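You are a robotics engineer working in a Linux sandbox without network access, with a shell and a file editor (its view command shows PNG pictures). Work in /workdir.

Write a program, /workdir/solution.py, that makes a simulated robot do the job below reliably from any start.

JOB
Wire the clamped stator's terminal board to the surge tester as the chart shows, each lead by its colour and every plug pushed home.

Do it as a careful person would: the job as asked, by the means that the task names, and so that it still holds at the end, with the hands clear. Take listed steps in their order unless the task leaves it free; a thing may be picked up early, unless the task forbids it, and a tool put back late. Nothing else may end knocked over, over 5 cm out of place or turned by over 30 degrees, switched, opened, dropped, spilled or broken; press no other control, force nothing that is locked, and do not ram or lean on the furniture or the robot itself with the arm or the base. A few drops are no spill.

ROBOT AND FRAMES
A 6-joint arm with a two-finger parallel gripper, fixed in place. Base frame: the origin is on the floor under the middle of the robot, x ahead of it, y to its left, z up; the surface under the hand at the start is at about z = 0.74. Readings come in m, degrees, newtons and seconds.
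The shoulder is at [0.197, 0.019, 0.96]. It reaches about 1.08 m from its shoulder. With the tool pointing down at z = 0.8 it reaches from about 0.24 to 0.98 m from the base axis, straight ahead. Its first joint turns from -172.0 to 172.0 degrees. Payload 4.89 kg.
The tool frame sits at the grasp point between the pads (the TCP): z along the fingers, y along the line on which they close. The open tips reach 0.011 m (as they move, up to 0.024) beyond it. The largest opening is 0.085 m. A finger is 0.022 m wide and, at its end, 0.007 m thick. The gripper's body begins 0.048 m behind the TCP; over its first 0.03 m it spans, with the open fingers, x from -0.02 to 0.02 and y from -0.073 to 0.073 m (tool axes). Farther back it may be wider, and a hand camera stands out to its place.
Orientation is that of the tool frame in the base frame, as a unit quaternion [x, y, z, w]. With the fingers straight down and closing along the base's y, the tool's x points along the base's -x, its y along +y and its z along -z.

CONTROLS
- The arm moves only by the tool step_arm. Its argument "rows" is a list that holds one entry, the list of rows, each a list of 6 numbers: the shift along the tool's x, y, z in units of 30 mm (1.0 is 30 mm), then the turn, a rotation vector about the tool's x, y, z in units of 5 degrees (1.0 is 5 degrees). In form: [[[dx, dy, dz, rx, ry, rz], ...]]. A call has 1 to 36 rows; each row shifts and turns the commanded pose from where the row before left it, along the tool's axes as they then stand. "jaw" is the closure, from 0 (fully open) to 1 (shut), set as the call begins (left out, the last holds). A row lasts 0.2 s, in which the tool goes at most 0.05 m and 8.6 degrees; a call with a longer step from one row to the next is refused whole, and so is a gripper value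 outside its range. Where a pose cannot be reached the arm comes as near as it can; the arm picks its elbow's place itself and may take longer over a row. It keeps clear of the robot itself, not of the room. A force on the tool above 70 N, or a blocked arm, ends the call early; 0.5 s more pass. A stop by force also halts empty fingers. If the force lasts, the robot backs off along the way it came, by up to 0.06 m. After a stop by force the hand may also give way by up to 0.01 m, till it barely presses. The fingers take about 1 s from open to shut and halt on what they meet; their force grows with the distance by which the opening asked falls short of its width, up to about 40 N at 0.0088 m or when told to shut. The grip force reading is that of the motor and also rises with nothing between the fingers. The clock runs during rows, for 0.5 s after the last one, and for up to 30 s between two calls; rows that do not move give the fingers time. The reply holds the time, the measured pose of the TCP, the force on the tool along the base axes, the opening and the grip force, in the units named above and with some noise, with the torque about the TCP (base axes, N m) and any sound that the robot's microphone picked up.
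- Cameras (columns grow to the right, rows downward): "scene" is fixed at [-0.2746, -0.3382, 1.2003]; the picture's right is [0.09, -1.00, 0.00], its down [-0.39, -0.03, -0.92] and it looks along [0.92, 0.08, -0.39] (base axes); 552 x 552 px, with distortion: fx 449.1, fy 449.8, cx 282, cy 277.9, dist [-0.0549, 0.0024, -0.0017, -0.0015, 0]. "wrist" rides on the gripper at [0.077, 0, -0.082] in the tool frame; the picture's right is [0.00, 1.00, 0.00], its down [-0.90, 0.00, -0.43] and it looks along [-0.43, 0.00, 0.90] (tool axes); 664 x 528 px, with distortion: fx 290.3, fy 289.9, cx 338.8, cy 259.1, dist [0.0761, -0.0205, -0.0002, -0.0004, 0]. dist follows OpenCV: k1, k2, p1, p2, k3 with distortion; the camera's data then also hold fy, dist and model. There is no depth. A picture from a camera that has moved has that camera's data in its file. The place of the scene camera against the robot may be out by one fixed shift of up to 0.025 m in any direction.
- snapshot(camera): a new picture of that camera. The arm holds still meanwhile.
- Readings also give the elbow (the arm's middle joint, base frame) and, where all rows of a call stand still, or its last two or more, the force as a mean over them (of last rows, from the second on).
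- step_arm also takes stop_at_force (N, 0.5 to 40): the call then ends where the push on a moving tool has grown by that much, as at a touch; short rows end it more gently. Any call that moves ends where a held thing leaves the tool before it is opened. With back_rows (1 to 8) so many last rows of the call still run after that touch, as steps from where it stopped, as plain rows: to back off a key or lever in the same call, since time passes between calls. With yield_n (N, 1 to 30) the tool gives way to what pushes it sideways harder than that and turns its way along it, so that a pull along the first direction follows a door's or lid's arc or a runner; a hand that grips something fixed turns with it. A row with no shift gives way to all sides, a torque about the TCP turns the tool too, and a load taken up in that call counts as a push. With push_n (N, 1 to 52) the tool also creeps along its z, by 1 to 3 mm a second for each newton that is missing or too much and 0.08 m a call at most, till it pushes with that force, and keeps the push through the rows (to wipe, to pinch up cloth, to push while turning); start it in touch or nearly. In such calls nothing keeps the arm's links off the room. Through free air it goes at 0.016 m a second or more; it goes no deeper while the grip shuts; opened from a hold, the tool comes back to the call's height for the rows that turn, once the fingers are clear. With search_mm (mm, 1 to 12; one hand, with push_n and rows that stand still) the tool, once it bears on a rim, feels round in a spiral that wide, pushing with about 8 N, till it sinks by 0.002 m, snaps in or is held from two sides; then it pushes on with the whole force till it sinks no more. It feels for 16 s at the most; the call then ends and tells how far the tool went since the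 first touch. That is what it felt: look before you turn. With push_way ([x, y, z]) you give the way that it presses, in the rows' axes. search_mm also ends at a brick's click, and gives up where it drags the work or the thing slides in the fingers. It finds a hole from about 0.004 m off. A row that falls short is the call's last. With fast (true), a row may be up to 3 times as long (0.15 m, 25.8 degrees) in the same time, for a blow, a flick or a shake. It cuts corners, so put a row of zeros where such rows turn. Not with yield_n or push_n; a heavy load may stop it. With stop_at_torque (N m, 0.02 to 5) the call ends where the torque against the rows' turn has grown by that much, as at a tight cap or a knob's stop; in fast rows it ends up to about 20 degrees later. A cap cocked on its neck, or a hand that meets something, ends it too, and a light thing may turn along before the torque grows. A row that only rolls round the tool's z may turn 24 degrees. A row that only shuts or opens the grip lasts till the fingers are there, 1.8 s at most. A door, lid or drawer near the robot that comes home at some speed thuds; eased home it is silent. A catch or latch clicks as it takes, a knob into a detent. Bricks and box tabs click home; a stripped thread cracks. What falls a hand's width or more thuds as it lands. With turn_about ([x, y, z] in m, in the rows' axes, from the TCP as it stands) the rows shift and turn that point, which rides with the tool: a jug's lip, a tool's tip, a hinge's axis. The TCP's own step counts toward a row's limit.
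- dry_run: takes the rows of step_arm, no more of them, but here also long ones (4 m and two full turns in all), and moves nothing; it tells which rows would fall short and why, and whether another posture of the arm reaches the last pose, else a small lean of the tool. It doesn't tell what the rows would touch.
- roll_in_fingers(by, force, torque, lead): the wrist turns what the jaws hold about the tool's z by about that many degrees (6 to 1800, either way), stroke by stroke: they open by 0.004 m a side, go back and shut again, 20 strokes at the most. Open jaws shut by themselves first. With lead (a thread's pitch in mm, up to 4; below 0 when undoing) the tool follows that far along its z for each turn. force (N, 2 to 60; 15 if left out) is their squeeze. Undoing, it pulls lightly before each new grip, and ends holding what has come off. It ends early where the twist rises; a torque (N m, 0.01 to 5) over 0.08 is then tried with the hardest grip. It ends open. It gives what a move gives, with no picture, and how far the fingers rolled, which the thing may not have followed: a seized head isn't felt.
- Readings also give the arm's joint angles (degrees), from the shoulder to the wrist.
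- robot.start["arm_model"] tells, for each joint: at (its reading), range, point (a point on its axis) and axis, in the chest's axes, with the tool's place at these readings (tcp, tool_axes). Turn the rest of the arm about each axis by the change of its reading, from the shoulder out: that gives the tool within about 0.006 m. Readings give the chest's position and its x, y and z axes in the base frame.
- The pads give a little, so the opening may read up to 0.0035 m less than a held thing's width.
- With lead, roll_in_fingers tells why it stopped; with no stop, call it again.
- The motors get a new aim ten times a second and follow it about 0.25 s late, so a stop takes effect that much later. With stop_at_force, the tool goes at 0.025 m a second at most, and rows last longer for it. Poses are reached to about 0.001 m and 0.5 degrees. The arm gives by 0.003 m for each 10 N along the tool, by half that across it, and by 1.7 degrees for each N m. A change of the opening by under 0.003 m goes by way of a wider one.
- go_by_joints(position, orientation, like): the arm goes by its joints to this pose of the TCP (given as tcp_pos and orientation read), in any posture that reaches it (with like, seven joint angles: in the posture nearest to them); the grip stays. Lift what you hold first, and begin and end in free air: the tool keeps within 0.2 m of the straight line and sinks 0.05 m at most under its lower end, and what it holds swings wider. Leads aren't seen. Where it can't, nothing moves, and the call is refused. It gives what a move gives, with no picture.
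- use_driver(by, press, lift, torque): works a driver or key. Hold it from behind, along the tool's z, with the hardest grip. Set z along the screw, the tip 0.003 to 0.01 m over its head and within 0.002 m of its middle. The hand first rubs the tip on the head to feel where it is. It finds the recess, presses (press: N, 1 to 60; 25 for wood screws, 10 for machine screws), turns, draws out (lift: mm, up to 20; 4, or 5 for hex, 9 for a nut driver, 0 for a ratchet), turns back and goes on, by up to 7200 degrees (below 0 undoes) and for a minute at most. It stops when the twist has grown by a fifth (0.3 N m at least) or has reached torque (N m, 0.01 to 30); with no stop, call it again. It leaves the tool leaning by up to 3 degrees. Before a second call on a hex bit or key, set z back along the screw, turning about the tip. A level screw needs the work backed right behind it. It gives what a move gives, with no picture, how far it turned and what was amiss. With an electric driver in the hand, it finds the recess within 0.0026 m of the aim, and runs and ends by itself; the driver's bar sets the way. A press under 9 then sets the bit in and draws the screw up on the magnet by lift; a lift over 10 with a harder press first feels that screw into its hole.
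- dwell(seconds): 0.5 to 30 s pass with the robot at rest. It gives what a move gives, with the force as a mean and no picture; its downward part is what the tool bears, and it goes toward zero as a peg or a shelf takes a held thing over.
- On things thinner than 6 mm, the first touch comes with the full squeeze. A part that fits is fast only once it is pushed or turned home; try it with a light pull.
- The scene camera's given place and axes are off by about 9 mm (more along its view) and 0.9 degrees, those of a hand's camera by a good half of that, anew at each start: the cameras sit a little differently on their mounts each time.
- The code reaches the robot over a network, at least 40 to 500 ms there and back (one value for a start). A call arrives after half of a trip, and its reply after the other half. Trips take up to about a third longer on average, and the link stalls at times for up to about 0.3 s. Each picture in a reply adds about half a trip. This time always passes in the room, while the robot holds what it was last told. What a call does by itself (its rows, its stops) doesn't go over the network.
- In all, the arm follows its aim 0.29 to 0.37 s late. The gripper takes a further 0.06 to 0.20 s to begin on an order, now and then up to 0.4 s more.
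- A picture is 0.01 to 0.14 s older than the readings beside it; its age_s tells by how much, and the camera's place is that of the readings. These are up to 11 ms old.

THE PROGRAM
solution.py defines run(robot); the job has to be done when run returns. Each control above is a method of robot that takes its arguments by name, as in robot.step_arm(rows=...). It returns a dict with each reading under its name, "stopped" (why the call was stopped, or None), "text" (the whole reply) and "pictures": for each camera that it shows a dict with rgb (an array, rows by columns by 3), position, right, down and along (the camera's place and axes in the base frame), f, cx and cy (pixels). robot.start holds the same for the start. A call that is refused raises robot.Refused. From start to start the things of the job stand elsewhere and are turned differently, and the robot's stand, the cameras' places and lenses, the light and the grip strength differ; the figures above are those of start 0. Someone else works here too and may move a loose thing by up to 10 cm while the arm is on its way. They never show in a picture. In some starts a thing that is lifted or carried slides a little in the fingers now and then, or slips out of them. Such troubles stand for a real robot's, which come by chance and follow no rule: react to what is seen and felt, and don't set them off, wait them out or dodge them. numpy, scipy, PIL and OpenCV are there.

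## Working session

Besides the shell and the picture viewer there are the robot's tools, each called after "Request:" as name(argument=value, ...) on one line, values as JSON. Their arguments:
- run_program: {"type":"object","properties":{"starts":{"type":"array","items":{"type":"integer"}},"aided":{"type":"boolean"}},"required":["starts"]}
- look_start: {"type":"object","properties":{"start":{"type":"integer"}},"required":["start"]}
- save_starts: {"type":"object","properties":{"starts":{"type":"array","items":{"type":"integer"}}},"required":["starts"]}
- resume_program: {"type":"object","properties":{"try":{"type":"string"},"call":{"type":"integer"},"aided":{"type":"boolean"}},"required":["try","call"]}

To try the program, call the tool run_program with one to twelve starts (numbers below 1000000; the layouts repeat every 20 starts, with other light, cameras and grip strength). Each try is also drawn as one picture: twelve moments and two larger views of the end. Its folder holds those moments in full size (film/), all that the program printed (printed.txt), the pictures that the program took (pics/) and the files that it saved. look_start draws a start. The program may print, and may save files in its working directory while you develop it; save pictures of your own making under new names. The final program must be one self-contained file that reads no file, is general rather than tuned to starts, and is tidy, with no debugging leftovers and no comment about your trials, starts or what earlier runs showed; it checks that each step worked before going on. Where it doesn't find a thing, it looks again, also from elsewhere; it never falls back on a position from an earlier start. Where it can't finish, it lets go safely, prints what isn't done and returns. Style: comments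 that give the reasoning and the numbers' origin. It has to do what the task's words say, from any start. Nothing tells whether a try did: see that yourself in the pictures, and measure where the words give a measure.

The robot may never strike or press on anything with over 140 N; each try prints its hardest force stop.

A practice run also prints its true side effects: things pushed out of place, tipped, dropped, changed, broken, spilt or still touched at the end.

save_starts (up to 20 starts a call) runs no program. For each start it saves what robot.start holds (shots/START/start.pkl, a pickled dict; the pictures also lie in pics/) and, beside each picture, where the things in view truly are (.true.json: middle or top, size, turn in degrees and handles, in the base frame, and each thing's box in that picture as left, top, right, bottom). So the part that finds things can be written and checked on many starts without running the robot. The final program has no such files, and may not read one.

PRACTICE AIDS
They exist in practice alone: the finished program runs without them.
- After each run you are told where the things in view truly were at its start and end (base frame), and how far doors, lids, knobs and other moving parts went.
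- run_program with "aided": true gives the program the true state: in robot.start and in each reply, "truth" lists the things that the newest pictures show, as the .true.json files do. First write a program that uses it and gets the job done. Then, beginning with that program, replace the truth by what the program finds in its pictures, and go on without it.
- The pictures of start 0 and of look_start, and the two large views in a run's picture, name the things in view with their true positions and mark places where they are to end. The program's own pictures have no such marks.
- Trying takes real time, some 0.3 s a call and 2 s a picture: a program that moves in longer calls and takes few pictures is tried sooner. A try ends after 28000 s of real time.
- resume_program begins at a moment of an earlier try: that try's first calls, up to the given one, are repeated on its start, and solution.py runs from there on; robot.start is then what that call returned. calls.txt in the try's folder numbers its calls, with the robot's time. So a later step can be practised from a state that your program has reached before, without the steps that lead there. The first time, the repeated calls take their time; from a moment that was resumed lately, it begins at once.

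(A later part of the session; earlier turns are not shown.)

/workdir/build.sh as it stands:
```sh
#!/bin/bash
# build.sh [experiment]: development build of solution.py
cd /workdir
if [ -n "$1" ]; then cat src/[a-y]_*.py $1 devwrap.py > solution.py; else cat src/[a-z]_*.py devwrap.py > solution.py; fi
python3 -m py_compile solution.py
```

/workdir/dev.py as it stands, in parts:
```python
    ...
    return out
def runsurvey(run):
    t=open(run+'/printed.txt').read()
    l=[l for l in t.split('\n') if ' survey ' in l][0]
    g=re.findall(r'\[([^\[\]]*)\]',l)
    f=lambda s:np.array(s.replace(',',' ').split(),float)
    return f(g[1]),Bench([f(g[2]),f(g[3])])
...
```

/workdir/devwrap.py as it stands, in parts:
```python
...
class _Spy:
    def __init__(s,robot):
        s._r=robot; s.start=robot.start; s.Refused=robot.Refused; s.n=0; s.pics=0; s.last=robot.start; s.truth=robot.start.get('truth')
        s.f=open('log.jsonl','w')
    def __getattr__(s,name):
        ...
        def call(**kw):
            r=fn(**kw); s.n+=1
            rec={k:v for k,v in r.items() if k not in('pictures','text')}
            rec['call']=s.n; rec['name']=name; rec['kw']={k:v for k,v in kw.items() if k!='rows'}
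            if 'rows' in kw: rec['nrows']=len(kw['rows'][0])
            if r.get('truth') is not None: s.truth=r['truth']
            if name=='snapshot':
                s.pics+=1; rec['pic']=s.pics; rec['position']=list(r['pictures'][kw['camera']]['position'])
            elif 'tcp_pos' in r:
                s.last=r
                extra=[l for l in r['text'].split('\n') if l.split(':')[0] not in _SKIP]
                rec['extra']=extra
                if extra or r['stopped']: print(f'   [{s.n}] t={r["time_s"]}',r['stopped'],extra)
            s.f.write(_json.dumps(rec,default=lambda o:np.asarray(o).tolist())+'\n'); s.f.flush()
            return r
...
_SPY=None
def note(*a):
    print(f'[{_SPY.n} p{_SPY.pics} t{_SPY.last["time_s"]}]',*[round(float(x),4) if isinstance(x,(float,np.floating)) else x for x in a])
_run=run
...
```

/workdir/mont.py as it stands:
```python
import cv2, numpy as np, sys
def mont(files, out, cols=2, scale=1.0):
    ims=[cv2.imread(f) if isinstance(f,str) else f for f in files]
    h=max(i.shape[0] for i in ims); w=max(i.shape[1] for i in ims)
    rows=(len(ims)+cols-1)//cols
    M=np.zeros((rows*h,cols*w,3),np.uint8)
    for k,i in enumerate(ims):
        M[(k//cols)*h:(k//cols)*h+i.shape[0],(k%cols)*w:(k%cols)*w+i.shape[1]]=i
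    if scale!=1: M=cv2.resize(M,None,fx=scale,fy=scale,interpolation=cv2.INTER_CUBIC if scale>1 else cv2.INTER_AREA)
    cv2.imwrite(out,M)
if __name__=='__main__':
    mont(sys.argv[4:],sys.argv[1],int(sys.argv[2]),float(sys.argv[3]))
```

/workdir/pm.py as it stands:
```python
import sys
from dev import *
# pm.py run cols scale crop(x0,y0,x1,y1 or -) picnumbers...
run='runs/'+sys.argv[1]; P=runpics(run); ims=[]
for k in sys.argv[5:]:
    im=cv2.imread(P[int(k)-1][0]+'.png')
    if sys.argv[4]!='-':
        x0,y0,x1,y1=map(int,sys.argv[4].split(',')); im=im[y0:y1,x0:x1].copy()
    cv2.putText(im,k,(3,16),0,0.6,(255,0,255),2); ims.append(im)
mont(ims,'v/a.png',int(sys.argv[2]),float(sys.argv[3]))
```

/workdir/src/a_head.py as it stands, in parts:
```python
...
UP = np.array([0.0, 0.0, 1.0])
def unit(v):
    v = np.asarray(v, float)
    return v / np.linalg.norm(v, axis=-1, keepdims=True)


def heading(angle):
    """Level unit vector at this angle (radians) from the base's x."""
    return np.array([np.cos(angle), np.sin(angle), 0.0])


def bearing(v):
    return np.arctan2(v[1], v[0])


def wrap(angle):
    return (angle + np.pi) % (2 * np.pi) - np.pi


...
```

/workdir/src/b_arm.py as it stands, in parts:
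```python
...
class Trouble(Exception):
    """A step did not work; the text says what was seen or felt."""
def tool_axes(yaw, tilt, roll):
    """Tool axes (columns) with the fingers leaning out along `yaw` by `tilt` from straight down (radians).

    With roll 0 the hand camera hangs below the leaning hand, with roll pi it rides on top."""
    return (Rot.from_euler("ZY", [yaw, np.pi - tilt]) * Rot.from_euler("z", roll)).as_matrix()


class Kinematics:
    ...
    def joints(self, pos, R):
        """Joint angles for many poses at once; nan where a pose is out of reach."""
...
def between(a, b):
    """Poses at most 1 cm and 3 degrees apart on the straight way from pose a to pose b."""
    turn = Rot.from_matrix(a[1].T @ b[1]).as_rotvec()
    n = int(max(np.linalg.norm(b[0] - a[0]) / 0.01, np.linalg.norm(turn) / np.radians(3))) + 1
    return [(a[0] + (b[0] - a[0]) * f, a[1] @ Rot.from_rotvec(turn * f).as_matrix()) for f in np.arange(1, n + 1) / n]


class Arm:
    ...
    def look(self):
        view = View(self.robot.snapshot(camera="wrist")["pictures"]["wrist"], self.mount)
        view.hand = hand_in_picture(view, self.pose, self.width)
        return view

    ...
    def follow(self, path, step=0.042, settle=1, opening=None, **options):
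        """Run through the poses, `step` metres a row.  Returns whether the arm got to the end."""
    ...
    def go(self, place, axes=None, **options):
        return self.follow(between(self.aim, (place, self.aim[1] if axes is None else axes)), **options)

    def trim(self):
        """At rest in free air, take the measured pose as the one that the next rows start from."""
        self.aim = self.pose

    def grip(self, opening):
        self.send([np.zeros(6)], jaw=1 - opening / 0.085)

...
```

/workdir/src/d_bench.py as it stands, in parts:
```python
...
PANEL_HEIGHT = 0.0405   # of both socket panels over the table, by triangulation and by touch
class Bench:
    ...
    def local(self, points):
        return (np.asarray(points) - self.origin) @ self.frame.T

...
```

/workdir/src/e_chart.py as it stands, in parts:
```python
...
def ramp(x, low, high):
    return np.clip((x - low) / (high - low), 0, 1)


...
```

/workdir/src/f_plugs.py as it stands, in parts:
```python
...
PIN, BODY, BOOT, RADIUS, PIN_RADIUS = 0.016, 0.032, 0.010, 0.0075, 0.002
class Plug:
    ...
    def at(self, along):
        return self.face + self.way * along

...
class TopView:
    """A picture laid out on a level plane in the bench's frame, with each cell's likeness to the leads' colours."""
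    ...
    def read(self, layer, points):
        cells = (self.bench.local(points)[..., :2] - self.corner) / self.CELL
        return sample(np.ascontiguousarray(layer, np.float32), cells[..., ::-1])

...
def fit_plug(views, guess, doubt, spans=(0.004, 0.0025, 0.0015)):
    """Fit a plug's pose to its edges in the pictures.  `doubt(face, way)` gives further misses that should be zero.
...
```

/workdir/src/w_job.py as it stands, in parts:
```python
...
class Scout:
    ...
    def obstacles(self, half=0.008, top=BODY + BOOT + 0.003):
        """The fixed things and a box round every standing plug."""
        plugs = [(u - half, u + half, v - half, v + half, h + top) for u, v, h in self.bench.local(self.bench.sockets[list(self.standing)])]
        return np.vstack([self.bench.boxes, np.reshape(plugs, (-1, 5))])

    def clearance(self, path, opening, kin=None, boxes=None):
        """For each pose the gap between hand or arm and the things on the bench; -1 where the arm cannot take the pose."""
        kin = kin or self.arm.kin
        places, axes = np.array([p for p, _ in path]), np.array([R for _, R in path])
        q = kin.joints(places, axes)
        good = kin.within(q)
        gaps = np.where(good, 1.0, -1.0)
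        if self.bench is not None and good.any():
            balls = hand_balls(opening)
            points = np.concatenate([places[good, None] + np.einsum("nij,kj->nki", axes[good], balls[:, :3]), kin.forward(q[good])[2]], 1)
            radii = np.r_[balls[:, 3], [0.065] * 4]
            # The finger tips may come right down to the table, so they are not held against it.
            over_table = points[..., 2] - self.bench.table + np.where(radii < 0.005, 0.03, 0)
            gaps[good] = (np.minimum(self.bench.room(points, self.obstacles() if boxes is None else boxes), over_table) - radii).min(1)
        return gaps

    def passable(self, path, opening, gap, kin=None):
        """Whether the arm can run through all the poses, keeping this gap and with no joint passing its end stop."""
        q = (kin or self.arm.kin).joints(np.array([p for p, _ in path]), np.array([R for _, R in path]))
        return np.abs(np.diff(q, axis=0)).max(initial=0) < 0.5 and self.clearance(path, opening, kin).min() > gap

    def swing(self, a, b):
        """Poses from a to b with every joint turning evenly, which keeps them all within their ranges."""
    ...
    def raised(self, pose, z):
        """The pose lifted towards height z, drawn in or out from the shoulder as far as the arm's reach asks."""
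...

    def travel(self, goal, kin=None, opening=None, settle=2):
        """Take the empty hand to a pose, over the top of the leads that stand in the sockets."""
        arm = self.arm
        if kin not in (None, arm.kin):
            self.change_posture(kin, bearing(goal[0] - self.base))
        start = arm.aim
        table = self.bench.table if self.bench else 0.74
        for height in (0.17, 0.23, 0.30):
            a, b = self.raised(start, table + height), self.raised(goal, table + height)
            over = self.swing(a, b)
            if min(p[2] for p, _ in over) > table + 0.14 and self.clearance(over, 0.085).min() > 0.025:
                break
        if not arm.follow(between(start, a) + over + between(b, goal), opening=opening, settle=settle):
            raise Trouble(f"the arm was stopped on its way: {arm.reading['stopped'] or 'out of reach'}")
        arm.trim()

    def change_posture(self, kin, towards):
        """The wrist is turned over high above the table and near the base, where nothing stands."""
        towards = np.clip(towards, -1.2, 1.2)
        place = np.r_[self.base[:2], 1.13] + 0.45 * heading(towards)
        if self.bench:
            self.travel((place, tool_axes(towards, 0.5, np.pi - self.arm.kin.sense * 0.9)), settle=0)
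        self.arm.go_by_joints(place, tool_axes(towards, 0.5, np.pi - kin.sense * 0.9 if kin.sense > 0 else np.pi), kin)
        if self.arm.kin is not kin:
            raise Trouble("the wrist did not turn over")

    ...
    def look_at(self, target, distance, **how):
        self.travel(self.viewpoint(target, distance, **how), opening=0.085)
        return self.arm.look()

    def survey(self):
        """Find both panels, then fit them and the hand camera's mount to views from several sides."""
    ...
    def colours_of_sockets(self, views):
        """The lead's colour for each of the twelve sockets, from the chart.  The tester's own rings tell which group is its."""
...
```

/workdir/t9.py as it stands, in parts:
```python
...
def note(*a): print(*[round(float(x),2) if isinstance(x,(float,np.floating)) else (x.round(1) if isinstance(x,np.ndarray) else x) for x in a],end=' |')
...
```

```bash
cd /workdir && python3 - <<'E'
p='src/w_job.py'; s=open(p).read()
old=s[s.index("    def travel(self, goal"):s.index("    def change_posture")]
new='''    def travel(self, goal, kin=None, opening=None, settle=2):
        """Take the empty hand to a pose, over the top of the leads that stand in the sockets."""
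        arm = self.arm
        if kin not in (None, arm.kin):
            self.change_posture(kin, bearing(goal[0] - self.base))
        start = arm.aim
        table = self.bench.table if self.bench else 0.74
        ways = []
        for height in (0.17, 0.23, 0.30, 0.37):
            a, b = self.raised(start, table + height), self.raised(goal, table + height)
            over = self.swing(a, b)
            gap = min(min(p[2] for p, _ in over) - table - 0.12, self.clearance(over, 0.085, boxes=self.with_arches()).min())
            ways.append((gap, between(start, a) + over + between(b, goal)))
            if gap > 0.02:
                break
        if not arm.follow(max(ways, key=lambda w: w[0])[1], opening=opening, settle=settle):
            raise Trouble(f"the arm was stopped on its way: {arm.reading['stopped'] or 'out of reach'}")
        arm.trim()

'''
s=s.replace(old,new)
s=s.replace('''    def clearance(self, path''','''    def with_arches(self):
        """The fixed things and the space in which the springy cables of standing plugs arch, up to 0.16 m high."""
        if not self.bench:
            return None
        v = self.bench.local(self.bench.sockets[list(self.standing)])[:, 1]
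        return np.vstack([self.bench.boxes] + [(-0.12, 0.06, x - 0.06, x + 0.06, 0.16) for x in v])

    def clearance(self, path''')
open(p,'w').write(s)
E
cat > src/x_hands.py <<'E'

# ---------------------------------------------------------------- taking a plug and pushing it home

PAD_CORNER = np.array([-0.011, 0.0, 0.024])   # the corner of a nearly shut pad that is lowest in a leaning hand
ROUND_PLUG = 0.024   # opening that clears a plug by 4.5 mm a side, too little to gather a cable in with it


def plug_in_hand(slant):
    """Face and way, in tool axes, of a plug taken from the table at this angle between its pin and the fingers.

    The pads' corner reaches 6.5 mm below the plug's axis, 1 mm short of the table, and the middle of the line
    of contact is 23 mm behind the face, so that the tips stay well off the panel."""
    way = np.array([np.sin(slant), 0, np.cos(slant)])
    above = np.array([np.cos(slant), 0, -np.sin(slant)])
    return PAD_CORNER + 0.0065 * above + (0.0065 * (np.tan(slant) - 1 / np.tan(slant)) / 2 + 0.023) * way, way


def grasp_pose(plug, slant):
    axes = tool_axes(bearing(plug.way), np.pi / 2 - slant + np.arcsin(plug.way[2]), np.pi)
    return plug.face - axes @ plug_in_hand(slant)[0], axes


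def upright_pose(point, held, yaw):
    """The pose in which the held plug points straight down with its face at `point`, the fingers leaning out along `yaw`."""
    face, way = held
    axes = tool_axes(yaw, np.arctan2(way[0], way[2]), 0)
    axes = Rot.from_rotvec(np.cross(axes @ way, -UP)).as_matrix() @ axes
    return point - axes @ face, axes


def moved(pose, shift):
    return pose[0] + shift, pose[1]


class Hands(Scout):
    LOOK_UP = 0.05    # height over the grasp from which the plug is seen between the fingers

    def carry_path(self, start, held, socket, yaw, kin, gap):
        """Poses that take a held plug to above a socket and turn it upright, or None.

        The way leads over the table in front of the panels, so that the cable trails there and not over the
        sockets, and high enough to pass over the other leads."""
        bench, face = self.bench, held[0]
        a = Rot.from_matrix(start[1]).as_euler("ZYZ")
        here = bench.local(start[0] + start[1] @ face)
        for high in (0.19, 0.16, 0.13) if len(self.standing) >= 6 else (0.15, 0.13):
            goal = upright_pose(bench.sockets[socket] + UP * (high - PANEL_HEIGHT), held, yaw)
            b, there = Rot.from_matrix(goal[1]).as_euler("ZYZ"), bench.local(goal[0] + goal[1] @ face)
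            roll = np.sign((kin.joints(*goal) - kin.joints(*start))[0, 5])
            if np.isnan(roll):
                continue
            turn = np.array([wrap(b[0] - a[0]), b[1] - a[1], roll * ((roll * (b[2] - a[2])) % (2 * np.pi))])
            for lane, rise in ((-0.13, 0.06), (-0.13, 0.12), (-0.09, 0.06), (-0.05, 0.12)):
                corners = np.array([here, (*here[:2], max(rise, here[2])), (min(lane, here[0]), np.clip(here[1], -0.25, 0.25), high),
                                    (lane, there[1], high), there])
                marks = np.r_[0, np.cumsum(np.linalg.norm(np.diff(corners, axis=0), axis=1) + 1e-6)]
                along = np.linspace(0, marks[-1], 70)
                points = bench.origin + np.array([np.interp(along, marks, c) for c in corners.T]).T @ bench.frame
                for begin, end in ((0.15, 0.85), (0.4, 1.0), (0.0, 0.5), (0.65, 1.0)):
                    share = ramp((along - marks[1]) / (marks[-1] - marks[1]), begin, end)
                    axes = Rot.from_euler("ZYZ", a + share[:, None] * turn).as_matrix()
                    path = list(zip(points - axes @ face, axes))
                    if self.passable(path, 0.015, gap, kin):
                        return path
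        return None

    def insertion_yaws(self, held, socket, kin):
        """The directions of the fingers with which a plug so held can go into the socket, with their gaps to other leads."""
        yaws = self.bench.yaw + np.radians(np.arange(-90, 91, 10))
        home = [upright_pose(self.bench.sockets[socket] - UP * 0.003, held, yaw) for yaw in yaws]
        good = self.clearance(home, ROUND_PLUG, kin) > 0.002
        for shift in (lambda axes: UP * 0.09, lambda axes: axes[:, 2] * -0.07):
            good &= self.clearance([moved(pose, shift(pose[1])) for pose in home], ROUND_PLUG, kin) > 0
        # A standing plug's cable arches up to 7 cm over the panel.
        return yaws[good], self.clearance(home, ROUND_PLUG, kin, self.obstacles(0.02, 0.07))[good]

    def plan(self, plug, socket, side):
        """The best way to take this plug and put it in: (cost, posture, slant, yaw at the socket), or None."""
        options = []
        for kin in self.arm.postures:
            for slant in np.radians([30, 35, 40, 45, 50]):
                grasp, held = grasp_pose(plug, slant), plug_in_hand(slant)
                if self.clearance([grasp, moved(grasp, UP * self.LOOK_UP)], ROUND_PLUG, kin).min() < 0.003:
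                    continue
                for yaw, gap in zip(*self.insertion_yaws(held, socket, kin)):
                    roll = np.sign((kin.joints(*upright_pose(self.bench.sockets[socket], held, yaw)) - kin.joints(*grasp))[0, 5])
                    # The cable ends up on the side to which the hand rolls; a hand turned that way lets it fall to the front.
                    cost = (abs(yaw - self.bench.yaw - roll * 0.9) + 0.8 * (roll != side) + 3 * abs(slant - np.radians(32))
                            + 25 * max(-gap, 0) + 0.4 * (kin is not self.arm.kin) + 0.3 * (kin.sense > 0))
                    options.append((cost, kin, slant, yaw))
        for cost, kin, slant, yaw in sorted(options, key=lambda o: o[0])[:20]:
            if self.carry_path(grasp_pose(plug, slant), plug_in_hand(slant), socket, yaw, kin, 0.002):
                return cost, kin, slant, yaw
        return None

    def reach(self, goal, step=0.02, **options):
        """Go to a pose in two legs; the second makes up for what the joints' friction left over in the first."""
        arm = self.arm
        short = moved(goal, unit(arm.aim[0] - goal[0]) * 0.008)
        if not arm.go(*short, step=step, settle=2):
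            return False
        return arm.go(goal[0] + short[0] - arm.pose[0], goal[1], step=0.004, settle=2, **options)

    def lying(self, views, rough):
        """A plug's pose, given that it lies on the table or on a cable there; two pictures tell its height themselves."""
        rest, loose = rough.at(-BODY / 2)[2], len(views) ** 2
        return fit_plug(views, rough, lambda face, way: [((face - way * BODY / 2)[2] - rest) / (0.001 * loose), way[2] / (0.03 * loose)])

    def take(self, plug, overview, kin, slant):
        """Grip a lying plug.  Returns its face and way in tool axes."""
        arm = self.arm
        self.travel(moved(grasp_pose(plug, slant), UP * self.LOOK_UP), kin, opening=ROUND_PLUG)
        view = arm.look()
        near = self.lying([view], plug)
        both = self.lying([overview, view], near)
        note("near", near.quality, both.quality, (near.face - plug.face) * 1000, (both.face - near.face) * 1000, self.bench.local(both.at(-BODY / 2))[2], both.way[2])
        if near.quality < 0.6:
            raise Trouble(f"the {plug.colour} plug is no longer where it was seen")
        if both.quality > 0.8:
            near = both
        self.reach(grasp_pose(near, slant), stop_at_force=8)
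        place, axes = arm.pose
        arm.grip(0)
        note("grip", arm.width, (arm.pose[0] - grasp_pose(near, slant)[0]) * 1000, arm.force)
        if not 0.0125 < arm.width < 0.0162:
            raise Trouble(f"the fingers closed to {arm.width * 1000:.1f} mm, not on the plug alone")
        arm.trim()
        flat = np.array([1, 0, 1])
        return (near.face - place) @ axes * flat, unit(near.way @ axes * flat)

    def insert(self, held, socket, yaw):
        arm, point = self.arm, self.bench.sockets[socket]

        def pose(height):
            return upright_pose(point + UP * height, held, yaw)

        def face():
            return (arm.pose[0] + arm.pose[1] @ held[0] - point)

        arm.go(*pose(PIN + 0.008), step=0.015, settle=2)
        off = pose(PIN + 0.008)[0] - arm.pose[0]
        f0 = arm.force
        arm.look()
        note("held", *held)
        arm.go(*moved(pose(PIN - 0.006), off), step=0.003, settle=2, stop_at_force=6)
        note("in", face() * 1000, f0, arm.force)
        if face()[2] > PIN - 0.003:
            return False
        arm.go(*moved(pose(-0.007), off), step=0.003, settle=2, stop_at_force=25)
        note("home", face() * 1000, arm.force, "snap" in arm.text)
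        return "snap" in arm.text

    def sweep(self, held, socket, yaw):
        arm, point = self.arm, self.bench.sockets[socket]
        centre = upright_pose(point + UP * (PIN + 0.001), held, yaw)
        arm.go(*moved(centre, UP * 0.008), settle=2, step=0.02)
        arm.trim()
        self.reach(centre, stop_at_force=5)
        centre = arm.aim
        turns = np.linspace(0, 2.2, 90)
        arm.follow([moved(centre, heading(2 * np.pi * t) * min(0.016 * t, 0.016)) for t in turns] + [centre], step=0.008, settle=2)
        note("swept", arm.pose[0] - centre[0], arm.force)
        arm.look()

    def let_go(self):
        arm = self.arm
        arm.grip(ROUND_PLUG)
        arm.trim()
        arm.go(arm.aim[0] - arm.aim[1][:, 2] * 0.07, step=0.02, settle=2)
        f0 = arm.force
        arm.follow(between(arm.aim, self.raised(arm.aim, self.bench.table + 0.22)), step=0.03)
        note("back", f0, arm.force)
E
cat > exp6.py <<'E'
def run(robot):
    J=Hands(robot); views=J.survey(); b=J.bench
    want=J.colours_of_sockets(views); note(want)
    order=[3,11,5,9,4,10,6,2,7,1,8,0]
    for socket in order:
        colour=want[socket]
        sv=0.3 if colour in('red','blue','white') else -0.3
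        for attempt in range(2):
          try:
            view=J.look_at(b.at(0.0,sv),0.33,yaw=b.yaw)
            top=TopView(view,b,RADIUS,b.at(0.0,sv),0.33)
            plugs=[J.lying([view],p) for p in top.plugs(colour)[:3]]
            plugs=[p for p in plugs if p.quality>0.75]
            mate=[i for i in J.standing if J.standing[i]==colour]
            side=np.sign(b.local(b.sockets[mate[0]]-b.sockets[socket]+b.origin)[1]) if mate else np.sign(sv)
            plans=[(J.plan(p,socket,side),p) for p in plugs]
            plans=[x for x in plans if x[0]]
            note('==',colour,socket,len(plugs),len(plans))
            if not plans: break
            (cost,kin,slant,yaw),plug=min(plans,key=lambda x:x[0][0])
            note('plan',cost,kin.sense,np.degrees(slant),np.degrees(yaw-b.yaw),b.local(plug.face))
            held=J.take(plug,view,kin,slant)
            path=J.carry_path(J.arm.aim,held,socket,yaw,kin,-0.003)
            ok=J.arm.follow(path[:58],step=0.03,settle=2)
            J.arm.look(); note("held",*held); f0=J.arm.force
            ok=J.arm.follow(path[58:],step=0.03,settle=2)
            note('carried',ok,J.arm.width,f0,J.arm.force)
            J.arm.trim()
            J.arm.look(); note("held",*held)
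            ok=J.insert(held,socket,yaw)
            if not ok:
                J.arm.look()
                J.sweep(held,socket,yaw)
                ok=J.insert(held,socket,yaw)
            J.let_go()
            J.standing[socket]=colour
            J.look_at(b.at(-0.04,0,0.04),0.33,yaw=b.yaw,lean=0.3)
            break
          except Trouble as e:
            note('trouble',e)
            J.arm.grip(0.028)
    for k in range(30): print('.')
E
./build.sh exp6.py
```

```text
(no output)
```

Request:
run_program(starts=[12,0,4,6], aided=true)

```text
start 12: the program ran to its end; ended at 406 s after 167 calls; force stops 0; side effects: none; picture: runs/010_start12/film.png
truly, at the start (base frame, m): red test lead middle [0.716, 0.126, 0.743]; red plug middle [0.831, 0.045, 0.747], turned -133.0 degrees; red plug middle [0.805, 0.017, 0.748], turned -132.0 degrees; yellow test lead middle [0.311, -0.312, 0.745]; yellow plug middle [0.42, -0.4, 0.747], turned -119.0 degrees; blue test lead middle [0.805, -0.01, 0.743]; blue plug middle [0.878, -0.13, 0.747], turned -157.0 degrees; blue plug middle [0.843, -0.145, 0.747], turned -157.0 degrees; black test lead middle [0.167, -0.476, 0.743]; black plug middle [0.307, -0.485, 0.747], turned -102.0 degrees; black plug middle [0.299, -0.523, 0.747], turned -102.0 degrees; white test lead middle [0.846, 0.055, 0.743]; white plug middle [0.953, -0.001, 0.747], turned -97.0 degrees; white plug middle [0.949, -0.039, 0.747], turned -97.0 degrees; green test lead middle [0.322, -0.335, 0.743]; green plug middle [0.403, -0.447, 0.747], turned -153.0 degrees
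truly, at the end (base frame, m): red test lead middle [0.575, -0.108, 0.801]; red plug middle [0.563, -0.237, 0.793], turned 115.0 degrees; red plug middle [0.658, -0.069, 0.793], turned 99.0 degrees; yellow test lead middle [0.481, -0.152, 0.792]; yellow plug middle [0.427, -0.326, 0.748], turned 15.0 degrees; yellow plug middle [0.627, -0.1, 0.793], turned -149.0 degrees; blue test lead middle [0.567, -0.08, 0.767]; blue plug middle [0.596, -0.131, 0.793], turned 96.0 degrees; blue plug middle [0.664, 0.038, 0.748], turned -50.0 degrees; black test lead middle [0.439, -0.168, 0.779]; black plug middle [0.365, -0.312, 0.748], turned 154.0 degrees; black plug middle [0.527, -0.2, 0.793], turned -6.0 degrees; white test lead middle [0.58, -0.136, 0.817]; white plug middle [0.495, -0.231, 0.793], turned 126.0 degrees; white plug middle [0.651, 0.003, 0.748], turned 112.0 degrees; green test lead middle [0.427, -0.207, 0.776]
-0.3416 -0.1033] [-0.3759  0.6952  2.4543] 0.0093 -0.0145
[104 p34 t248.1] grip 0.0151 [ 0.727  -0.4302  0.1006] [-0.39 -0.21  2.01]
[106 p35 t256.1] held [0.0041 0.     0.0375] [ 0.5749 -0.      0.8182]
[107 p35 t259.1] carried True 0.0151 [0.36 0.05 0.01] [-0.04  0.08 -0.16]
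[108 p36 t259.1] held [0.0041 0.     0.0375] [ 0.5749 -0.      0.8182]
[110 p37 t262.6] held [0.0041 0.     0.0375] [ 0.5749 -0.      0.8182]
[111 p37 t265.9] in [-0.576  -0.0751 10.1837] [ 0.16 -0.07  0.11] [-0.42 -0.29  3.49]
   [112] t=268.9 None ['heard: snap']
[112 p37 t268.9] home [-0.7555  0.299  -0.8295] [-3.03  0.77 17.06] True
[115 p37 t276.7] back [0.17 0.04 0.29] [ 0.  -0.3 -0.3]
[119 p39 t286.8] == white 10 2 2
[119 p39 t286.8] plan 0.8126 -1 30.0 80.0 [0.1456 0.4016 0.0069]
[121 p40 t291.7] near 1.0 0.9848 [-0.5006  0.0837  0.8386] [ 0.2268 -0.0044 -0.5951] 0.0073 -0.0048
[124 p40 t298.6] grip 0.0147 [-0.3308  0.4524 -0.014 ] [0.29 0.11 0.14]
[126 p41 t305.2] held [0.0042 0.     0.0378] [0.4962 0.     0.8682]
[127 p41 t308.6] carried True 0.0147 [ 0.18 -0.08 -0.18] [ 0.01 -0.22 -0.04]
[128 p42 t308.6] held [0.0042 0.     0.0378] [0.4962 0.     0.8682]
[130 p43 t312.1] held [0.0042 0.     0.0378] [0.4962 0.     0.8682]
[131 p43 t315.4] in [-0.3571  0.3858 10.6177] [-0.04  0.05 -0.2 ] [-3.04  0.41  2.46]
   [132] t=318.2 None ['heard: snap']
[132 p43 t318.2] home [-0.4416  0.2601 -1.6255] [-2.75  2.22 14.55] True
[135 p43 t325.3] back [-0.27  0.3   0.31] [-0.4 -0.8 -0.4]
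[139 p45 t334.6] == red 6 1 1
[139 p45 t334.6] plan 0.8152 -1 30.0 70.0 [0.0244 0.341  0.0069]
[141 p46 t339.2] near 1.0 1.0 [-0.2611  0.2072  0.2763] [ 0.0394 -0.0368  0.024 ] 0.0071 0.0111
[144 p46 t345.9] grip 0.0151 [ 0.216   0.2039 -0.1275] [-0.11 -0.1  -0.19]
[146 p47 t352.4] held [0.0043 0.     0.0372] [0.5012 0.     0.8654]
[147 p47 t355.8] carried True 0.0151 [ 0.17 -0.3  -0.45] [ 0.4   0.2  -0.41]
[148 p48 t355.8] held [0.0043 0.     0.0372] [0.5012 0.     0.8654]
[150 p49 t359.9] held [0.0043 0.     0.0372] [0.5012 0.     0.8654]
[151 p49 t363.2] in [-0.8666  0.2593 11.2379] [ 0.43  0.1  -0.06] [-2.32  1.38  2.73]
   [152] t=366.0 None ['heard: snap']
[152 p49 t366.0] home [-0.3641  0.2403 -1.8464] [-2.18  2.1  13.02] True
[155 p49 t373.0] back [0.19 0.2  0.02] [-0.1  0.1 -0.3]
[159 p51 t381.9] == white 2 1 0
[161 p52 t388.1] == yellow 7 1 0
[163 p53 t391.5] == black 1 1 0
[165 p54 t398.1] == blue 8 1 0
[167 p55 t404.8] == green 0 1 0
.
.
.
.
.
.
.
.
.
.
.
.
.
.
.
.
.
.
.
.
.
.
.
.
.
.
.
.
.
.

start 0: the program ran to its end; ended at 500 s after 231 calls; force stops 0; side effects: none; picture: runs/010_start0/film.png
truly, at the start (base frame, m): red test lead middle [0.843, -0.057, 0.743]; red plug middle [0.945, -0.153, 0.747], turned -141.0 degrees; red plug middle [0.915, -0.177, 0.747], turned -141.0 degrees; yellow test lead middle [0.428, -0.403, 0.743]; yellow plug middle [0.515, -0.515, 0.747], turned -155.0 degrees; yellow plug middle [0.48, -0.531, 0.747], turned -155.0 degrees; blue test lead middle [0.74, 0.011, 0.743]; blue plug middle [0.798, -0.117, 0.747], turned -164.0 degrees; black test lead middle [0.409, -0.512, 0.745]; black plug middle [0.493, -0.624, 0.747], turned -154.0 degrees; black plug middle [0.458, -0.641, 0.747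], turned -154.0 degrees; white test lead middle [0.833, 0.153, 0.743]; white plug middle [0.9, 0.03, 0.747], turned -159.0 degrees; white plug middle [0.864, 0.016, 0.747], turned -159.0 degrees; green test lead middle [0.258, -0.487, 0.743]; green plug middle [0.394, -0.523, 0.747], turned -113.0 degrees
truly, at the end (base frame, m): red test lead middle [0.599, -0.11, 0.765]; red plug middle [0.658, -0.139, 0.793], turned 104.0 degrees; red plug middle [0.556, -0.015, 0.748], turned 69.0 degrees; yellow test lead middle [0.548, -0.356, 0.795]; yellow plug middle [0.467, -0.533, 0.748], turned -2.0 degrees; yellow plug middle [0.634, -0.184, 0.787], turned 17.0 degrees; blue test lead middle [0.58, -0.075, 0.754]; blue plug middle [0.609, -0.207, 0.789], turned 55.0 degrees; blue plug middle [0.733, -0.122, 0.748], turned 65.0 degrees; black test lead middle [0.576, -0.346, 0.836]; black plug middle [0.41, -0.452, 0.749], turned 121.0 degrees; black plug middle [0.664, -0.207, 0.793], turned 31.0 degrees; white test lead middle [0.556, -0.213, 0.807]; white plug middle [0.633, -0.238, 0.794], turned 45.0 degrees; white plug middle [0.496, -0.302, 0.793], turned 122.0 degrees; green test lead middle [0.593, -0.248, 0.846]
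-0.31] [-1.04  0.22  2.77]
[170 p54 t357.3] home [0.1163 0.196  1.6475] [-4.47  4.3  18.81] False
   [171] t=360.1 None ['heard: snap']
[173 p54 t364.2] back [-0.19  0.    0.04] [0.  0.2 0.6]
[178 p56 t381.6] == yellow 7 1 0
[180 p57 t384.4] == black 1 1 1
[180 p57 t384.4] plan 1.6826 -1 30.0 -10.0 [ 0.2001 -0.3642  0.0072]
[184 p58 t396.9] near 0.9697 1.0 [-0.175   0.6447  0.683 ] [-0.0528 -0.0362 -0.0361] 0.0077 0.013
[187 p58 t403.0] grip 0.015 [-0.158   0.175  -0.0127] [ 0.04  0.01 -0.17]
[189 p59 t410.3] held [ 0.0044 -0.      0.0376] [ 0.5005 -0.      0.8657]
[190 p59 t413.3] carried True 0.015 [ 0.33 -0.19  0.26] [ 0.12 -0.13 -0.04]
[191 p60 t413.3] held [ 0.0044 -0.      0.0376] [ 0.5005 -0.      0.8657]
[193 p61 t416.9] held [ 0.0044 -0.      0.0376] [ 0.5005 -0.      0.8657]
   [194] t=418.6 stopped in row 3: the force on the tool changed by as much as was asked; the commanded pose now lies on the row's line, as far along as the tool got ["stopped in row 3: the force on the tool changed by as much as was asked; the commanded pose now lies on the row's line, as far along as the tool got"]
[194 p61 t418.6] in [ 0.3927 -0.46   23.1565] [ 0.75 -1.77  5.54] [ 0.9  0.3 -0.9]
[199 p62 t430.1] swept [ 0.0002 -0.0001 -0.0007] [ 0.04 -0.03 -0.32]
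[202 p64 t431.9] held [ 0.0044 -0.      0.0376] [ 0.5005 -0.      0.8657]
[203 p64 t434.7] in [-0.7962  0.4956 10.5033] [-0.15  0.19  0.29] [-0.6   0.26  2.59]
   [204] t=437.4 None ['heard: snap']
[204 p64 t437.4] home [-0.0963  0.4083 -0.8144] [-0.84  2.34 15.92] True
[207 p64 t443.5] back [-0.22  0.14 -0.11] [-0.4  0.1 -0.4]
[211 p66 t452.9] == blue 8 1 0
[213 p67 t458.4] == green 0 1 1
[213 p67 t458.4] plan 1.2826 -1 30.0 -10.0 [ 0.0543 -0.3232  0.0071]
[215 p68 t462.3] near 1.0 1.0 [-0.2462  0.3141  0.1822] [-0.0458  0.1246  0.5179] 0.0075 0.0155
[218 p68 t468.1] grip 0.0147 [-0.9971  0.1641 -0.4124] [-0.01  0.2   0.04]
[220 p69 t475.3] held [ 0.0051 -0.      0.0378] [0.504  0.     0.8637]
[221 p69 t478.1] carried True 0.0147 [0.02 0.06 0.03] [ 0.25  0.28 -0.29]
[222 p70 t478.1] held [ 0.0051 -0.      0.0378] [0.504  0.     0.8637]
[224 p71 t481.7] held [ 0.0051 -0.      0.0378] [0.504  0.     0.8637]
[225 p71 t484.7] in [-0.3093  0.9439 11.3175] [ 0.36  0.12 -0.56] [-4.29 -1.42  2.6 ]
   [226] t=487.4 None ['heard: snap']
[226 p71 t487.4] home [-0.5254  0.883  -0.748 ] [-5.39 -3.85 14.23] True
[229 p71 t493.2] back [ 0.11  0.13 -0.14] [0.1 0.1 0.6]
.
.
.
.
.
.
.
.
.
.
.
.
.
.
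.
.
.
.
.
.
.
.
.
.
.
.
.
.
.
.

start 4: the program ran to its end; ended at 474 s after 230 calls; force stops 0; side effects: none; picture: runs/010_start4/film.png
truly, at the start (base frame, m): red test lead middle [0.85, -0.003, 0.743]; red plug middle [0.986, -0.032, 0.747], turned -115.0 degrees; red plug middle [0.976, -0.068, 0.747], turned -109.0 degrees; yellow test lead middle [0.449, -0.299, 0.743]; yellow plug middle [0.549, -0.397, 0.747], turned -142.0 degrees; yellow plug middle [0.519, -0.421, 0.747], turned -142.0 degrees; blue test lead middle [0.825, 0.033, 0.745]; blue plug middle [0.905, -0.082, 0.747], turned -150.0 degrees; blue plug middle [0.871, -0.1, 0.747], turned -152.0 degrees; black test lead middle [0.33, -0.392, 0.743]; black plug middle [0.408, -0.509, 0.747], turned -154.0 degrees; black plug middle [0.373, -0.526, 0.747], turned -154.0 degrees; white test lead middle [0.889, 0.174, 0.743]; white plug middle [1.014, 0.11, 0.747], turned -125.0 degrees; white plug middle [0.992, 0.079, 0.747], turned -125.0 degrees; green test lead middle [0.459, -0.445, 0.743]
truly, at the end (base frame, m): red test lead middle [0.633, -0.136, 0.796]; red plug middle [0.634, -0.237, 0.793], turned 122.0 degrees; red plug middle [0.754, -0.119, 0.788], turned -148.0 degrees; yellow test lead middle [0.608, -0.115, 0.781]; yellow plug middle [0.474, -0.238, 0.753], turned -71.0 degrees; yellow plug middle [0.698, -0.1, 0.793], turned 92.0 degrees; blue test lead middle [0.613, -0.141, 0.823]; blue plug middle [0.572, -0.299, 0.793], turned 99.0 degrees; black test lead middle [0.637, -0.11, 0.794]; black plug middle [0.734, -0.136, 0.793], turned 33.0 degrees; black plug middle [0.569, -0.212, 0.787], turned -139.0 degrees; white test lead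 middle [0.66, -0.164, 0.801]; white plug middle [0.566, -0.231, 0.794], turned 90.0 degrees; green test lead middle [0.459, -0.445, 0.743]; green plug middle [0.579, -0.519, 0.747], turned -129.0 degrees; green plug middle [0.555, -0.548, 0.748], turned -129.0 degrees
427.1] grip 0.0001 [0.883  0.0373 9.8334] [ 0.05 -0.05  2.66]
[207 p64 t427.1] trouble the fingers closed to 0.1 mm, not on the plug alone
   [208] t=428.9 None ['hardest press of base, trunk or arm so far: 33 N']
   [209] t=432.2 None ['hardest press of base, trunk or arm so far: 33 N']
[210 p65 t432.2] == blue 8 2 1
[210 p65 t432.2] plan 0.1844 -1 35.0 50.0 [0.0809 0.2353 0.007 ]
   [211] t=436.4 None ['hardest press of base, trunk or arm so far: 33 N']
[212 p66 t436.4] near 1.0 1.0 [0.1961 0.4422 1.013 ] [-0.1628  0.0856  0.4049] 0.0089 -0.0281
   [213] t=439.0 None ['hardest press of base, trunk or arm so far: 33 N']
   [214] t=440.5 stopped in row 4: the force on the tool changed by as much as was asked; the commanded pose now lies on the row's line, as far along as the tool got ['hardest press of base, trunk or arm so far: 33 N', "stopped in row 4: the force on the tool changed by as much as was asked; the commanded pose now lies on the row's line, as far along as the tool got"]
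   [215] t=441.8 None ['hardest press of base, trunk or arm so far: 33 N']
[215 p66 t441.8] grip 0.0148 [0.4194 1.7318 3.6358] [ 0.25 -0.12  0.23]
   [216] t=448.0 None ['hardest press of base, trunk or arm so far: 33 N']
[217 p67 t448.0] held [0.0034 0.     0.04  ] [0.5699 0.     0.8217]
   [218] t=450.6 None ['hardest press of base, trunk or arm so far: 33 N']
[218 p67 t450.6] carried True 0.0148 [-0.11 -0.09 -0.21] [-0.05  0.12 -0.21]
[219 p68 t450.6] held [0.0034 0.     0.04  ] [0.5699 0.     0.8217]
   [220] t=454.0 None ['hardest press of base, trunk or arm so far: 33 N']
[221 p69 t454.0] held [0.0034 0.     0.04  ] [0.5699 0.     0.8217]
   [222] t=456.6 None ['hardest press of base, trunk or arm so far: 33 N']
[222 p69 t456.6] in [-0.44    0.1469  9.8789] [-0.21 -0.03 -0.28] [0.36 2.77 3.16]
   [223] t=459.1 None ['heard: snap', 'hardest press of base, trunk or arm so far: 33 N']
[223 p69 t459.1] home [-0.704   0.2816 -1.1666] [-0.96  2.82 15.26] True
   [224] t=460.7 None ['hardest press of base, trunk or arm so far: 33 N']
   [225] t=462.9 None ['hardest press of base, trunk or arm so far: 33 N']
   [226] t=464.7 None ['hardest press of base, trunk or arm so far: 33 N']
[226 p69 t464.7] back [-0.17 -0.03  0.18] [-0.1 -0.8 -1.1]
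   [227] t=470.3 None ['hardest press of base, trunk or arm so far: 33 N']
   [229] t=473.6 None ['hardest press of base, trunk or arm so far: 33 N']
[230 p71 t473.6] == green 0 0 0
.
.
.
.
.
.
.
.
.
.
.
.
.
.
.
.
.
.
.
.
.
.
.
.
.
.
.
.
.
.

start 6: the program ran to its end; ended at 578 s after 248 calls; force stops 0; side effects: none; picture: runs/010_start6/film.png
truly, at the start (base frame, m): red test lead middle [0.806, 0.098, 0.743]; red plug middle [0.847, -0.036, 0.747], turned -171.0 degrees; red plug middle [0.809, -0.042, 0.747], turned -171.0 degrees; yellow test lead middle [0.275, -0.368, 0.743]; yellow plug middle [0.405, -0.418, 0.747], turned -119.0 degrees; yellow plug middle [0.387, -0.452, 0.747], turned -119.0 degrees; blue test lead middle [0.657, -0.039, 0.743]; blue plug middle [0.782, -0.102, 0.747], turned -125.0 degrees; blue plug middle [0.76, -0.134, 0.747], turned -125.0 degrees; black test lead middle [0.241, -0.593, 0.743]; black plug middle [0.369, -0.652, 0.747], turned -123.0 degrees; black plug middle [0.348, -0.684, 0.747], turned -123.0 degrees; white test lead middle [0.932, 0.029, 0.743]; white plug middle [0.976, -0.104, 0.747], turned -170.0 degrees; white plug middle [0.938, -0.111, 0.747], turned -170.0 degrees; green test lead middle [0.365, -0.565, 0.743]
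truly, at the end (base frame, m): red test lead middle [0.582, -0.185, 0.801]; red plug middle [0.564, -0.308, 0.793], turned 124.0 degrees; red plug middle [0.658, -0.139, 0.793], turned 92.0 degrees; yellow test lead middle [0.469, -0.184, 0.784]; yellow plug middle [0.409, -0.359, 0.747], turned 177.0 degrees; yellow plug middle [0.6, -0.109, 0.749], turned 71.0 degrees; blue test lead middle [0.6, -0.101, 0.776]; blue plug middle [0.596, -0.201, 0.793], turned 100.0 degrees; blue plug middle [0.747, -0.134, 0.748], turned -118.0 degrees; black test lead middle [0.529, -0.219, 0.853]; black plug middle [0.527, -0.271, 0.793], turned -4.0 degrees; black plug middle [0.664, -0.207, 0.793], turned 10.0 degrees; white test lead middle [0.535, -0.224, 0.812]; white plug middle [0.496, -0.302, 0.793], turned 127.0 degrees; white plug middle [0.633, -0.239, 0.793], turned -66.0 degrees; green test lead middle [0.577, -0.294, 0.817]
062 -1 35.0 -10.0 [-0.1615  0.232   0.0068]
[183 p55 t422.2] near 1.0 0.9394 [0.949  0.0949 1.4743] [-0.1154 -0.1124  0.9078] 0.0093 -0.009
[186 p55 t428.0] grip 0.0147 [ 0.3564 -0.9027 -0.468 ] [-0.04 -0.23  0.35]
[188 p56 t433.4] held [ 0.0067 -0.      0.0374] [0.5706 0.     0.8212]
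[189 p56 t435.9] carried True 0.0147 [ 0.01  0.04 -0.09] [0.07 0.08 0.09]
[190 p57 t435.9] held [ 0.0067 -0.      0.0374] [0.5706 0.     0.8212]
[192 p58 t439.5] held [ 0.0067 -0.      0.0374] [0.5706 0.     0.8212]
[193 p58 t442.2] in [-0.1442  0.0576 11.0692] [ 0.26 -0.11 -0.35] [1.12 1.52 2.55]
   [194] t=444.8 None ['heard: snap']
[194 p58 t444.8] home [ 0.0857  0.0276 -0.4074] [ 1.06  2.28 15.57] True
[197 p58 t451.0] back [-0.18  0.32  0.23] [-0.9  0.5  0.8]
[201 p60 t460.2] == yellow 7 1 0
[203 p61 t463.0] == black 1 1 1
[203 p61 t463.0] plan 1.2826 -1 30.0 -10.0 [-0.1576 -0.3263  0.0071]
[205 p62 t468.9] near 0.9091 0.9242 [ 0.2401 -0.7686  0.8339] [0.3433 0.3964 1.2855] 0.0095 -0.0185
[208 p62 t475.3] grip 0.0149 [ 0.1552 -0.8041 -0.0984] [0.02 0.22 0.13]
[211 p63 t484.4] held [0.0039 0.     0.0371] [ 0.4973 -0.      0.8676]
[212 p63 t487.1] carried True 0.0149 [ 0.22  0.06 -0.39] [ 0.14 -0.06 -0.41]
[213 p64 t487.1] held [0.0039 0.     0.0371] [ 0.4973 -0.      0.8676]
[215 p65 t490.6] held [0.0039 0.     0.0371] [ 0.4973 -0.      0.8676]
[216 p65 t493.3] in [-0.076  -0.2896 10.8199] [-0.06 -0.11 -0.31] [-0.28  2.26  3.81]
   [217] t=496.0 None ['heard: snap']
[217 p65 t496.0] home [ 0.615  -0.6435 -0.1381] [-1.36  3.79 16.43] True
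[220 p65 t502.1] back [-0.28  0.23  0.14] [ 0.3 -0.5 -0.5]
[224 p67 t511.4] == blue 8 1 0
[226 p68 t517.6] == green 0 1 1
[226 p68 t517.6] plan 4.5668 1 45.0 -70.0 [ 0.0346 -0.2797  0.0074]
[231 p69 t536.8] near 1.0 1.0 [-0.3501  0.406   1.1353] [-0.0042 -0.0165  0.1943] 0.0088 -0.007
[234 p69 t542.6] grip 0.0147 [ 0.5761  0.6701 -0.8332] [-0.21  0.1   0.22]
[237 p70 t552.0] held [0.0101 0.     0.0348] [0.7075 0.     0.7067]
[238 p70 t554.5] carried True 0.0147 [ 0.11  0.25 -0.22] [ 0.22 -0.34 -0.1 ]
[239 p71 t554.5] held [0.0101 0.     0.0348] [0.7075 0.     0.7067]
[241 p72 t558.1] held [0.0101 0.     0.0348] [0.7075 0.     0.7067]
[242 p72 t560.8] in [ 1.1226  0.7288 11.9703] [-0.26 -0.02 -0.28] [0.97 1.59 4.39]
   [243] t=563.4 None ['heard: snap']
[243 p72 t563.4] home [1.1339 0.5403 1.6894] [-3.33  1.9  18.71] True
[246 p72 t570.0] back [-0.05  0.45 -0.08] [-0.8  1.1 -1. ]
.
.
.
.
.
.
.
.
.
.
.
.
.
.
.
.
.
.
.
.
.
.
.
.
.
.
.
.
.
.
```

```bash
cd /workdir && python3 - <<'E'
s=open('devwrap.py').read()
s=s.replace("""                if extra or r['stopped']: print(f'   [{s.n}] t={r["time_s"]}',r['stopped'],extra)""",
"""                extra=[e[:70] for e in extra if not e.startswith('stopped') and e not in s.told]
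                s.told+=[e for e in extra if e.startswith('hardest')]
                if extra or r['stopped']: note('  ~',(r['stopped'] or '')[:60],extra)""")
s=s.replace("s.f=open('log.jsonl','w')","s.f=open('log.jsonl','w'); s.notes=open('notes.txt','w'); s.told=[]")
s=s.replace("else x for x in a])","else x for x in a],file=_SPY.notes,flush=True)")
open('devwrap.py','w').write(s)
s=open('dev.py').read()
s=s.replace("t=open(run+'/printed.txt').read()","t=notes(run)")
s=s.replace("def runsurvey","def notes(run):\n    return open(run+('/notes.txt' if os.path.exists(run+'/notes.txt') else '/printed.txt')).read()\ndef note(*a): pass\ndef runsurvey")
open('dev.py','w').write(s)
E
for s in 12 0 4 6; do echo S$s; grep -h '==\|False\|trouble' runs/010_start$s/printed.txt | cut -c1-110; done; grep -n -m3 -B6 hardest runs/010_start4/printed.txt | cut -c1-200 | head -14
```

```text
S12
[19 p9 t46.5] == red 3 2 2
[39 p15 t93.8] == green 11 2 2
[59 p21 t141.1] == blue 5 2 2
[79 p27 t188.0] == black 9 2 2
[99 p33 t236.3] == yellow 4 2 1
[119 p39 t286.8] == white 10 2 2
[139 p45 t334.6] == red 6 1 1
[159 p51 t381.9] == white 2 1 0
[161 p52 t388.1] == yellow 7 1 0
[163 p53 t391.5] == black 1 1 0
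[165 p54 t398.1] == blue 8 1 0
[167 p55 t404.8] == green 0 1 0
S0
[13 p6 t27.8] == red 3 2 2
[33 p12 t70.1] == green 11 2 2
[46 p16 t96.6] home [-0.9991 -2.19    9.4741] [ 0.  -0.3 -0.1] False
[56 p19 t115.4] home [-0.8991 -2.89    0.6741] [-2.39 -9.21 21.32] False
[63 p21 t130.2] == blue 5 2 2
[91 p30 t183.8] == black 9 0 0
[93 p31 t186.8] == yellow 4 2 1
[121 p40 t242.7] == white 10 2 2
[144 p46 t300.2] == red 6 0 0
[146 p47 t302.9] == white 2 1 1
[160 p51 t338.1] home [ 0.9449 -0.3433  3.9179] [-5.84  4.12 21.9 ] False
[170 p54 t357.3] home [0.1163 0.196  1.6475] [-4.47  4.3  18.81] False
[178 p56 t381.6] == yellow 7 1 0
[180 p57 t384.4] == black 1 1 1
[211 p66 t452.9] == blue 8 1 0
[213 p67 t458.4] == green 0 1 1
S4
[13 p6 t26.3] == red 3 2 2
[41 p15 t77.8] == green 11 0 0
[43 p16 t83.3] == blue 5 2 1
[48 p17 t92.5] trouble the fingers closed to 0.0 mm, not on the plug alone
[51 p18 t97.3] == blue 5 2 1
[56 p19 t106.8] trouble the fingers closed to 0.0 mm, not on the plug alone
[59 p20 t113.6] == black 9 2 2
[87 p29 t166.4] == yellow 4 2 2
[107 p35 t207.3] == white 10 2 2
[130 p41 t263.5] == red 6 1 1
[152 p47 t317.0] == white 2 1 1
[180 p56 t370.0] == yellow 7 1 0
[182 p57 t372.6] == black 1 1 1
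[202 p63 t417.6] == blue 8 2 1
[207 p64 t427.1] trouble the fingers closed to 0.1 mm, not on the plug alone
[210 p65 t432.2] == blue 8 2 1
[230 p71 t473.6] == green 0 0 0
S6
[13 p6 t27.6] == red 3 2 2
[37 p12 t90.7] == green 11 2 2
[57 p18 t135.2] == blue 5 2 1
[88 p27 t206.1] == black 9 2 2
[108 p33 t249.0] == yellow 4 2 2
[136 p42 t303.7] == white 10 2 2
[159 p48 t359.1] == red 6 1 1
[181 p54 t415.1] == white 2 1 1
[201 p60 t460.2] == yellow 7 1 0
[203 p61 t463.0] == black 1 1 1
[224 p67 t511.4] == blue 8 1 0
[226 p68 t517.6] == green 0 1 1
56-[100 p33 t193.7] home [ 0.0065  0.805  -1.5109] [-2.4   3.47 12.03] True
57-[103 p33 t199.2] back [0.02 0.18 0.18] [-0.6 -0.3  0.4]
58-[107 p35 t207.3] == white 10 2 2
59-[107 p35 t207.3] plan 0.8321 1 30.0 50.0 [0.0678 0.4303 0.0066]
60-[112 p36 t226.4] near 1.0 0.8788 [-0.8824  0.9623  1.6969] [ 0.4361 -0.3808 -1.5513] 0.0067 0.0002
61-   [114] t=231.1 None ['the forearm leant on something, up to 24 N']
62:   [115] t=232.4 None ['the forearm leant on something, up to 33 N', 'hardest press of base, trunk or arm so far: 33 N']
63-[115 p36 t232.4] grip 0.0147 [ 0.132  -1.1407  5.3406] [0.01 0.08 0.03]
64:   [116] t=238.9 None ['the forearm leant on something, up to 33 N', 'hardest press of base, trunk or arm so far: 33 N']
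65-[117 p37 t238.9] held [ 0.0004 -0.      0.0388] [ 0.4962 -0.      0.8682]
66:   [118] t=241.4 None ['hardest press of base, trunk or arm so far: 33 N']
```

```bash
cd /workdir && python3 pm.py 010_start12 3 0.8 - 14 20 26 32 38 44 50 51 52 && cp v/a.png v/b.png && python3 pm.py 010_start0 3 0.8 - 20 29 30 39 45 46 55 65 72
```

```text
(no output)
```

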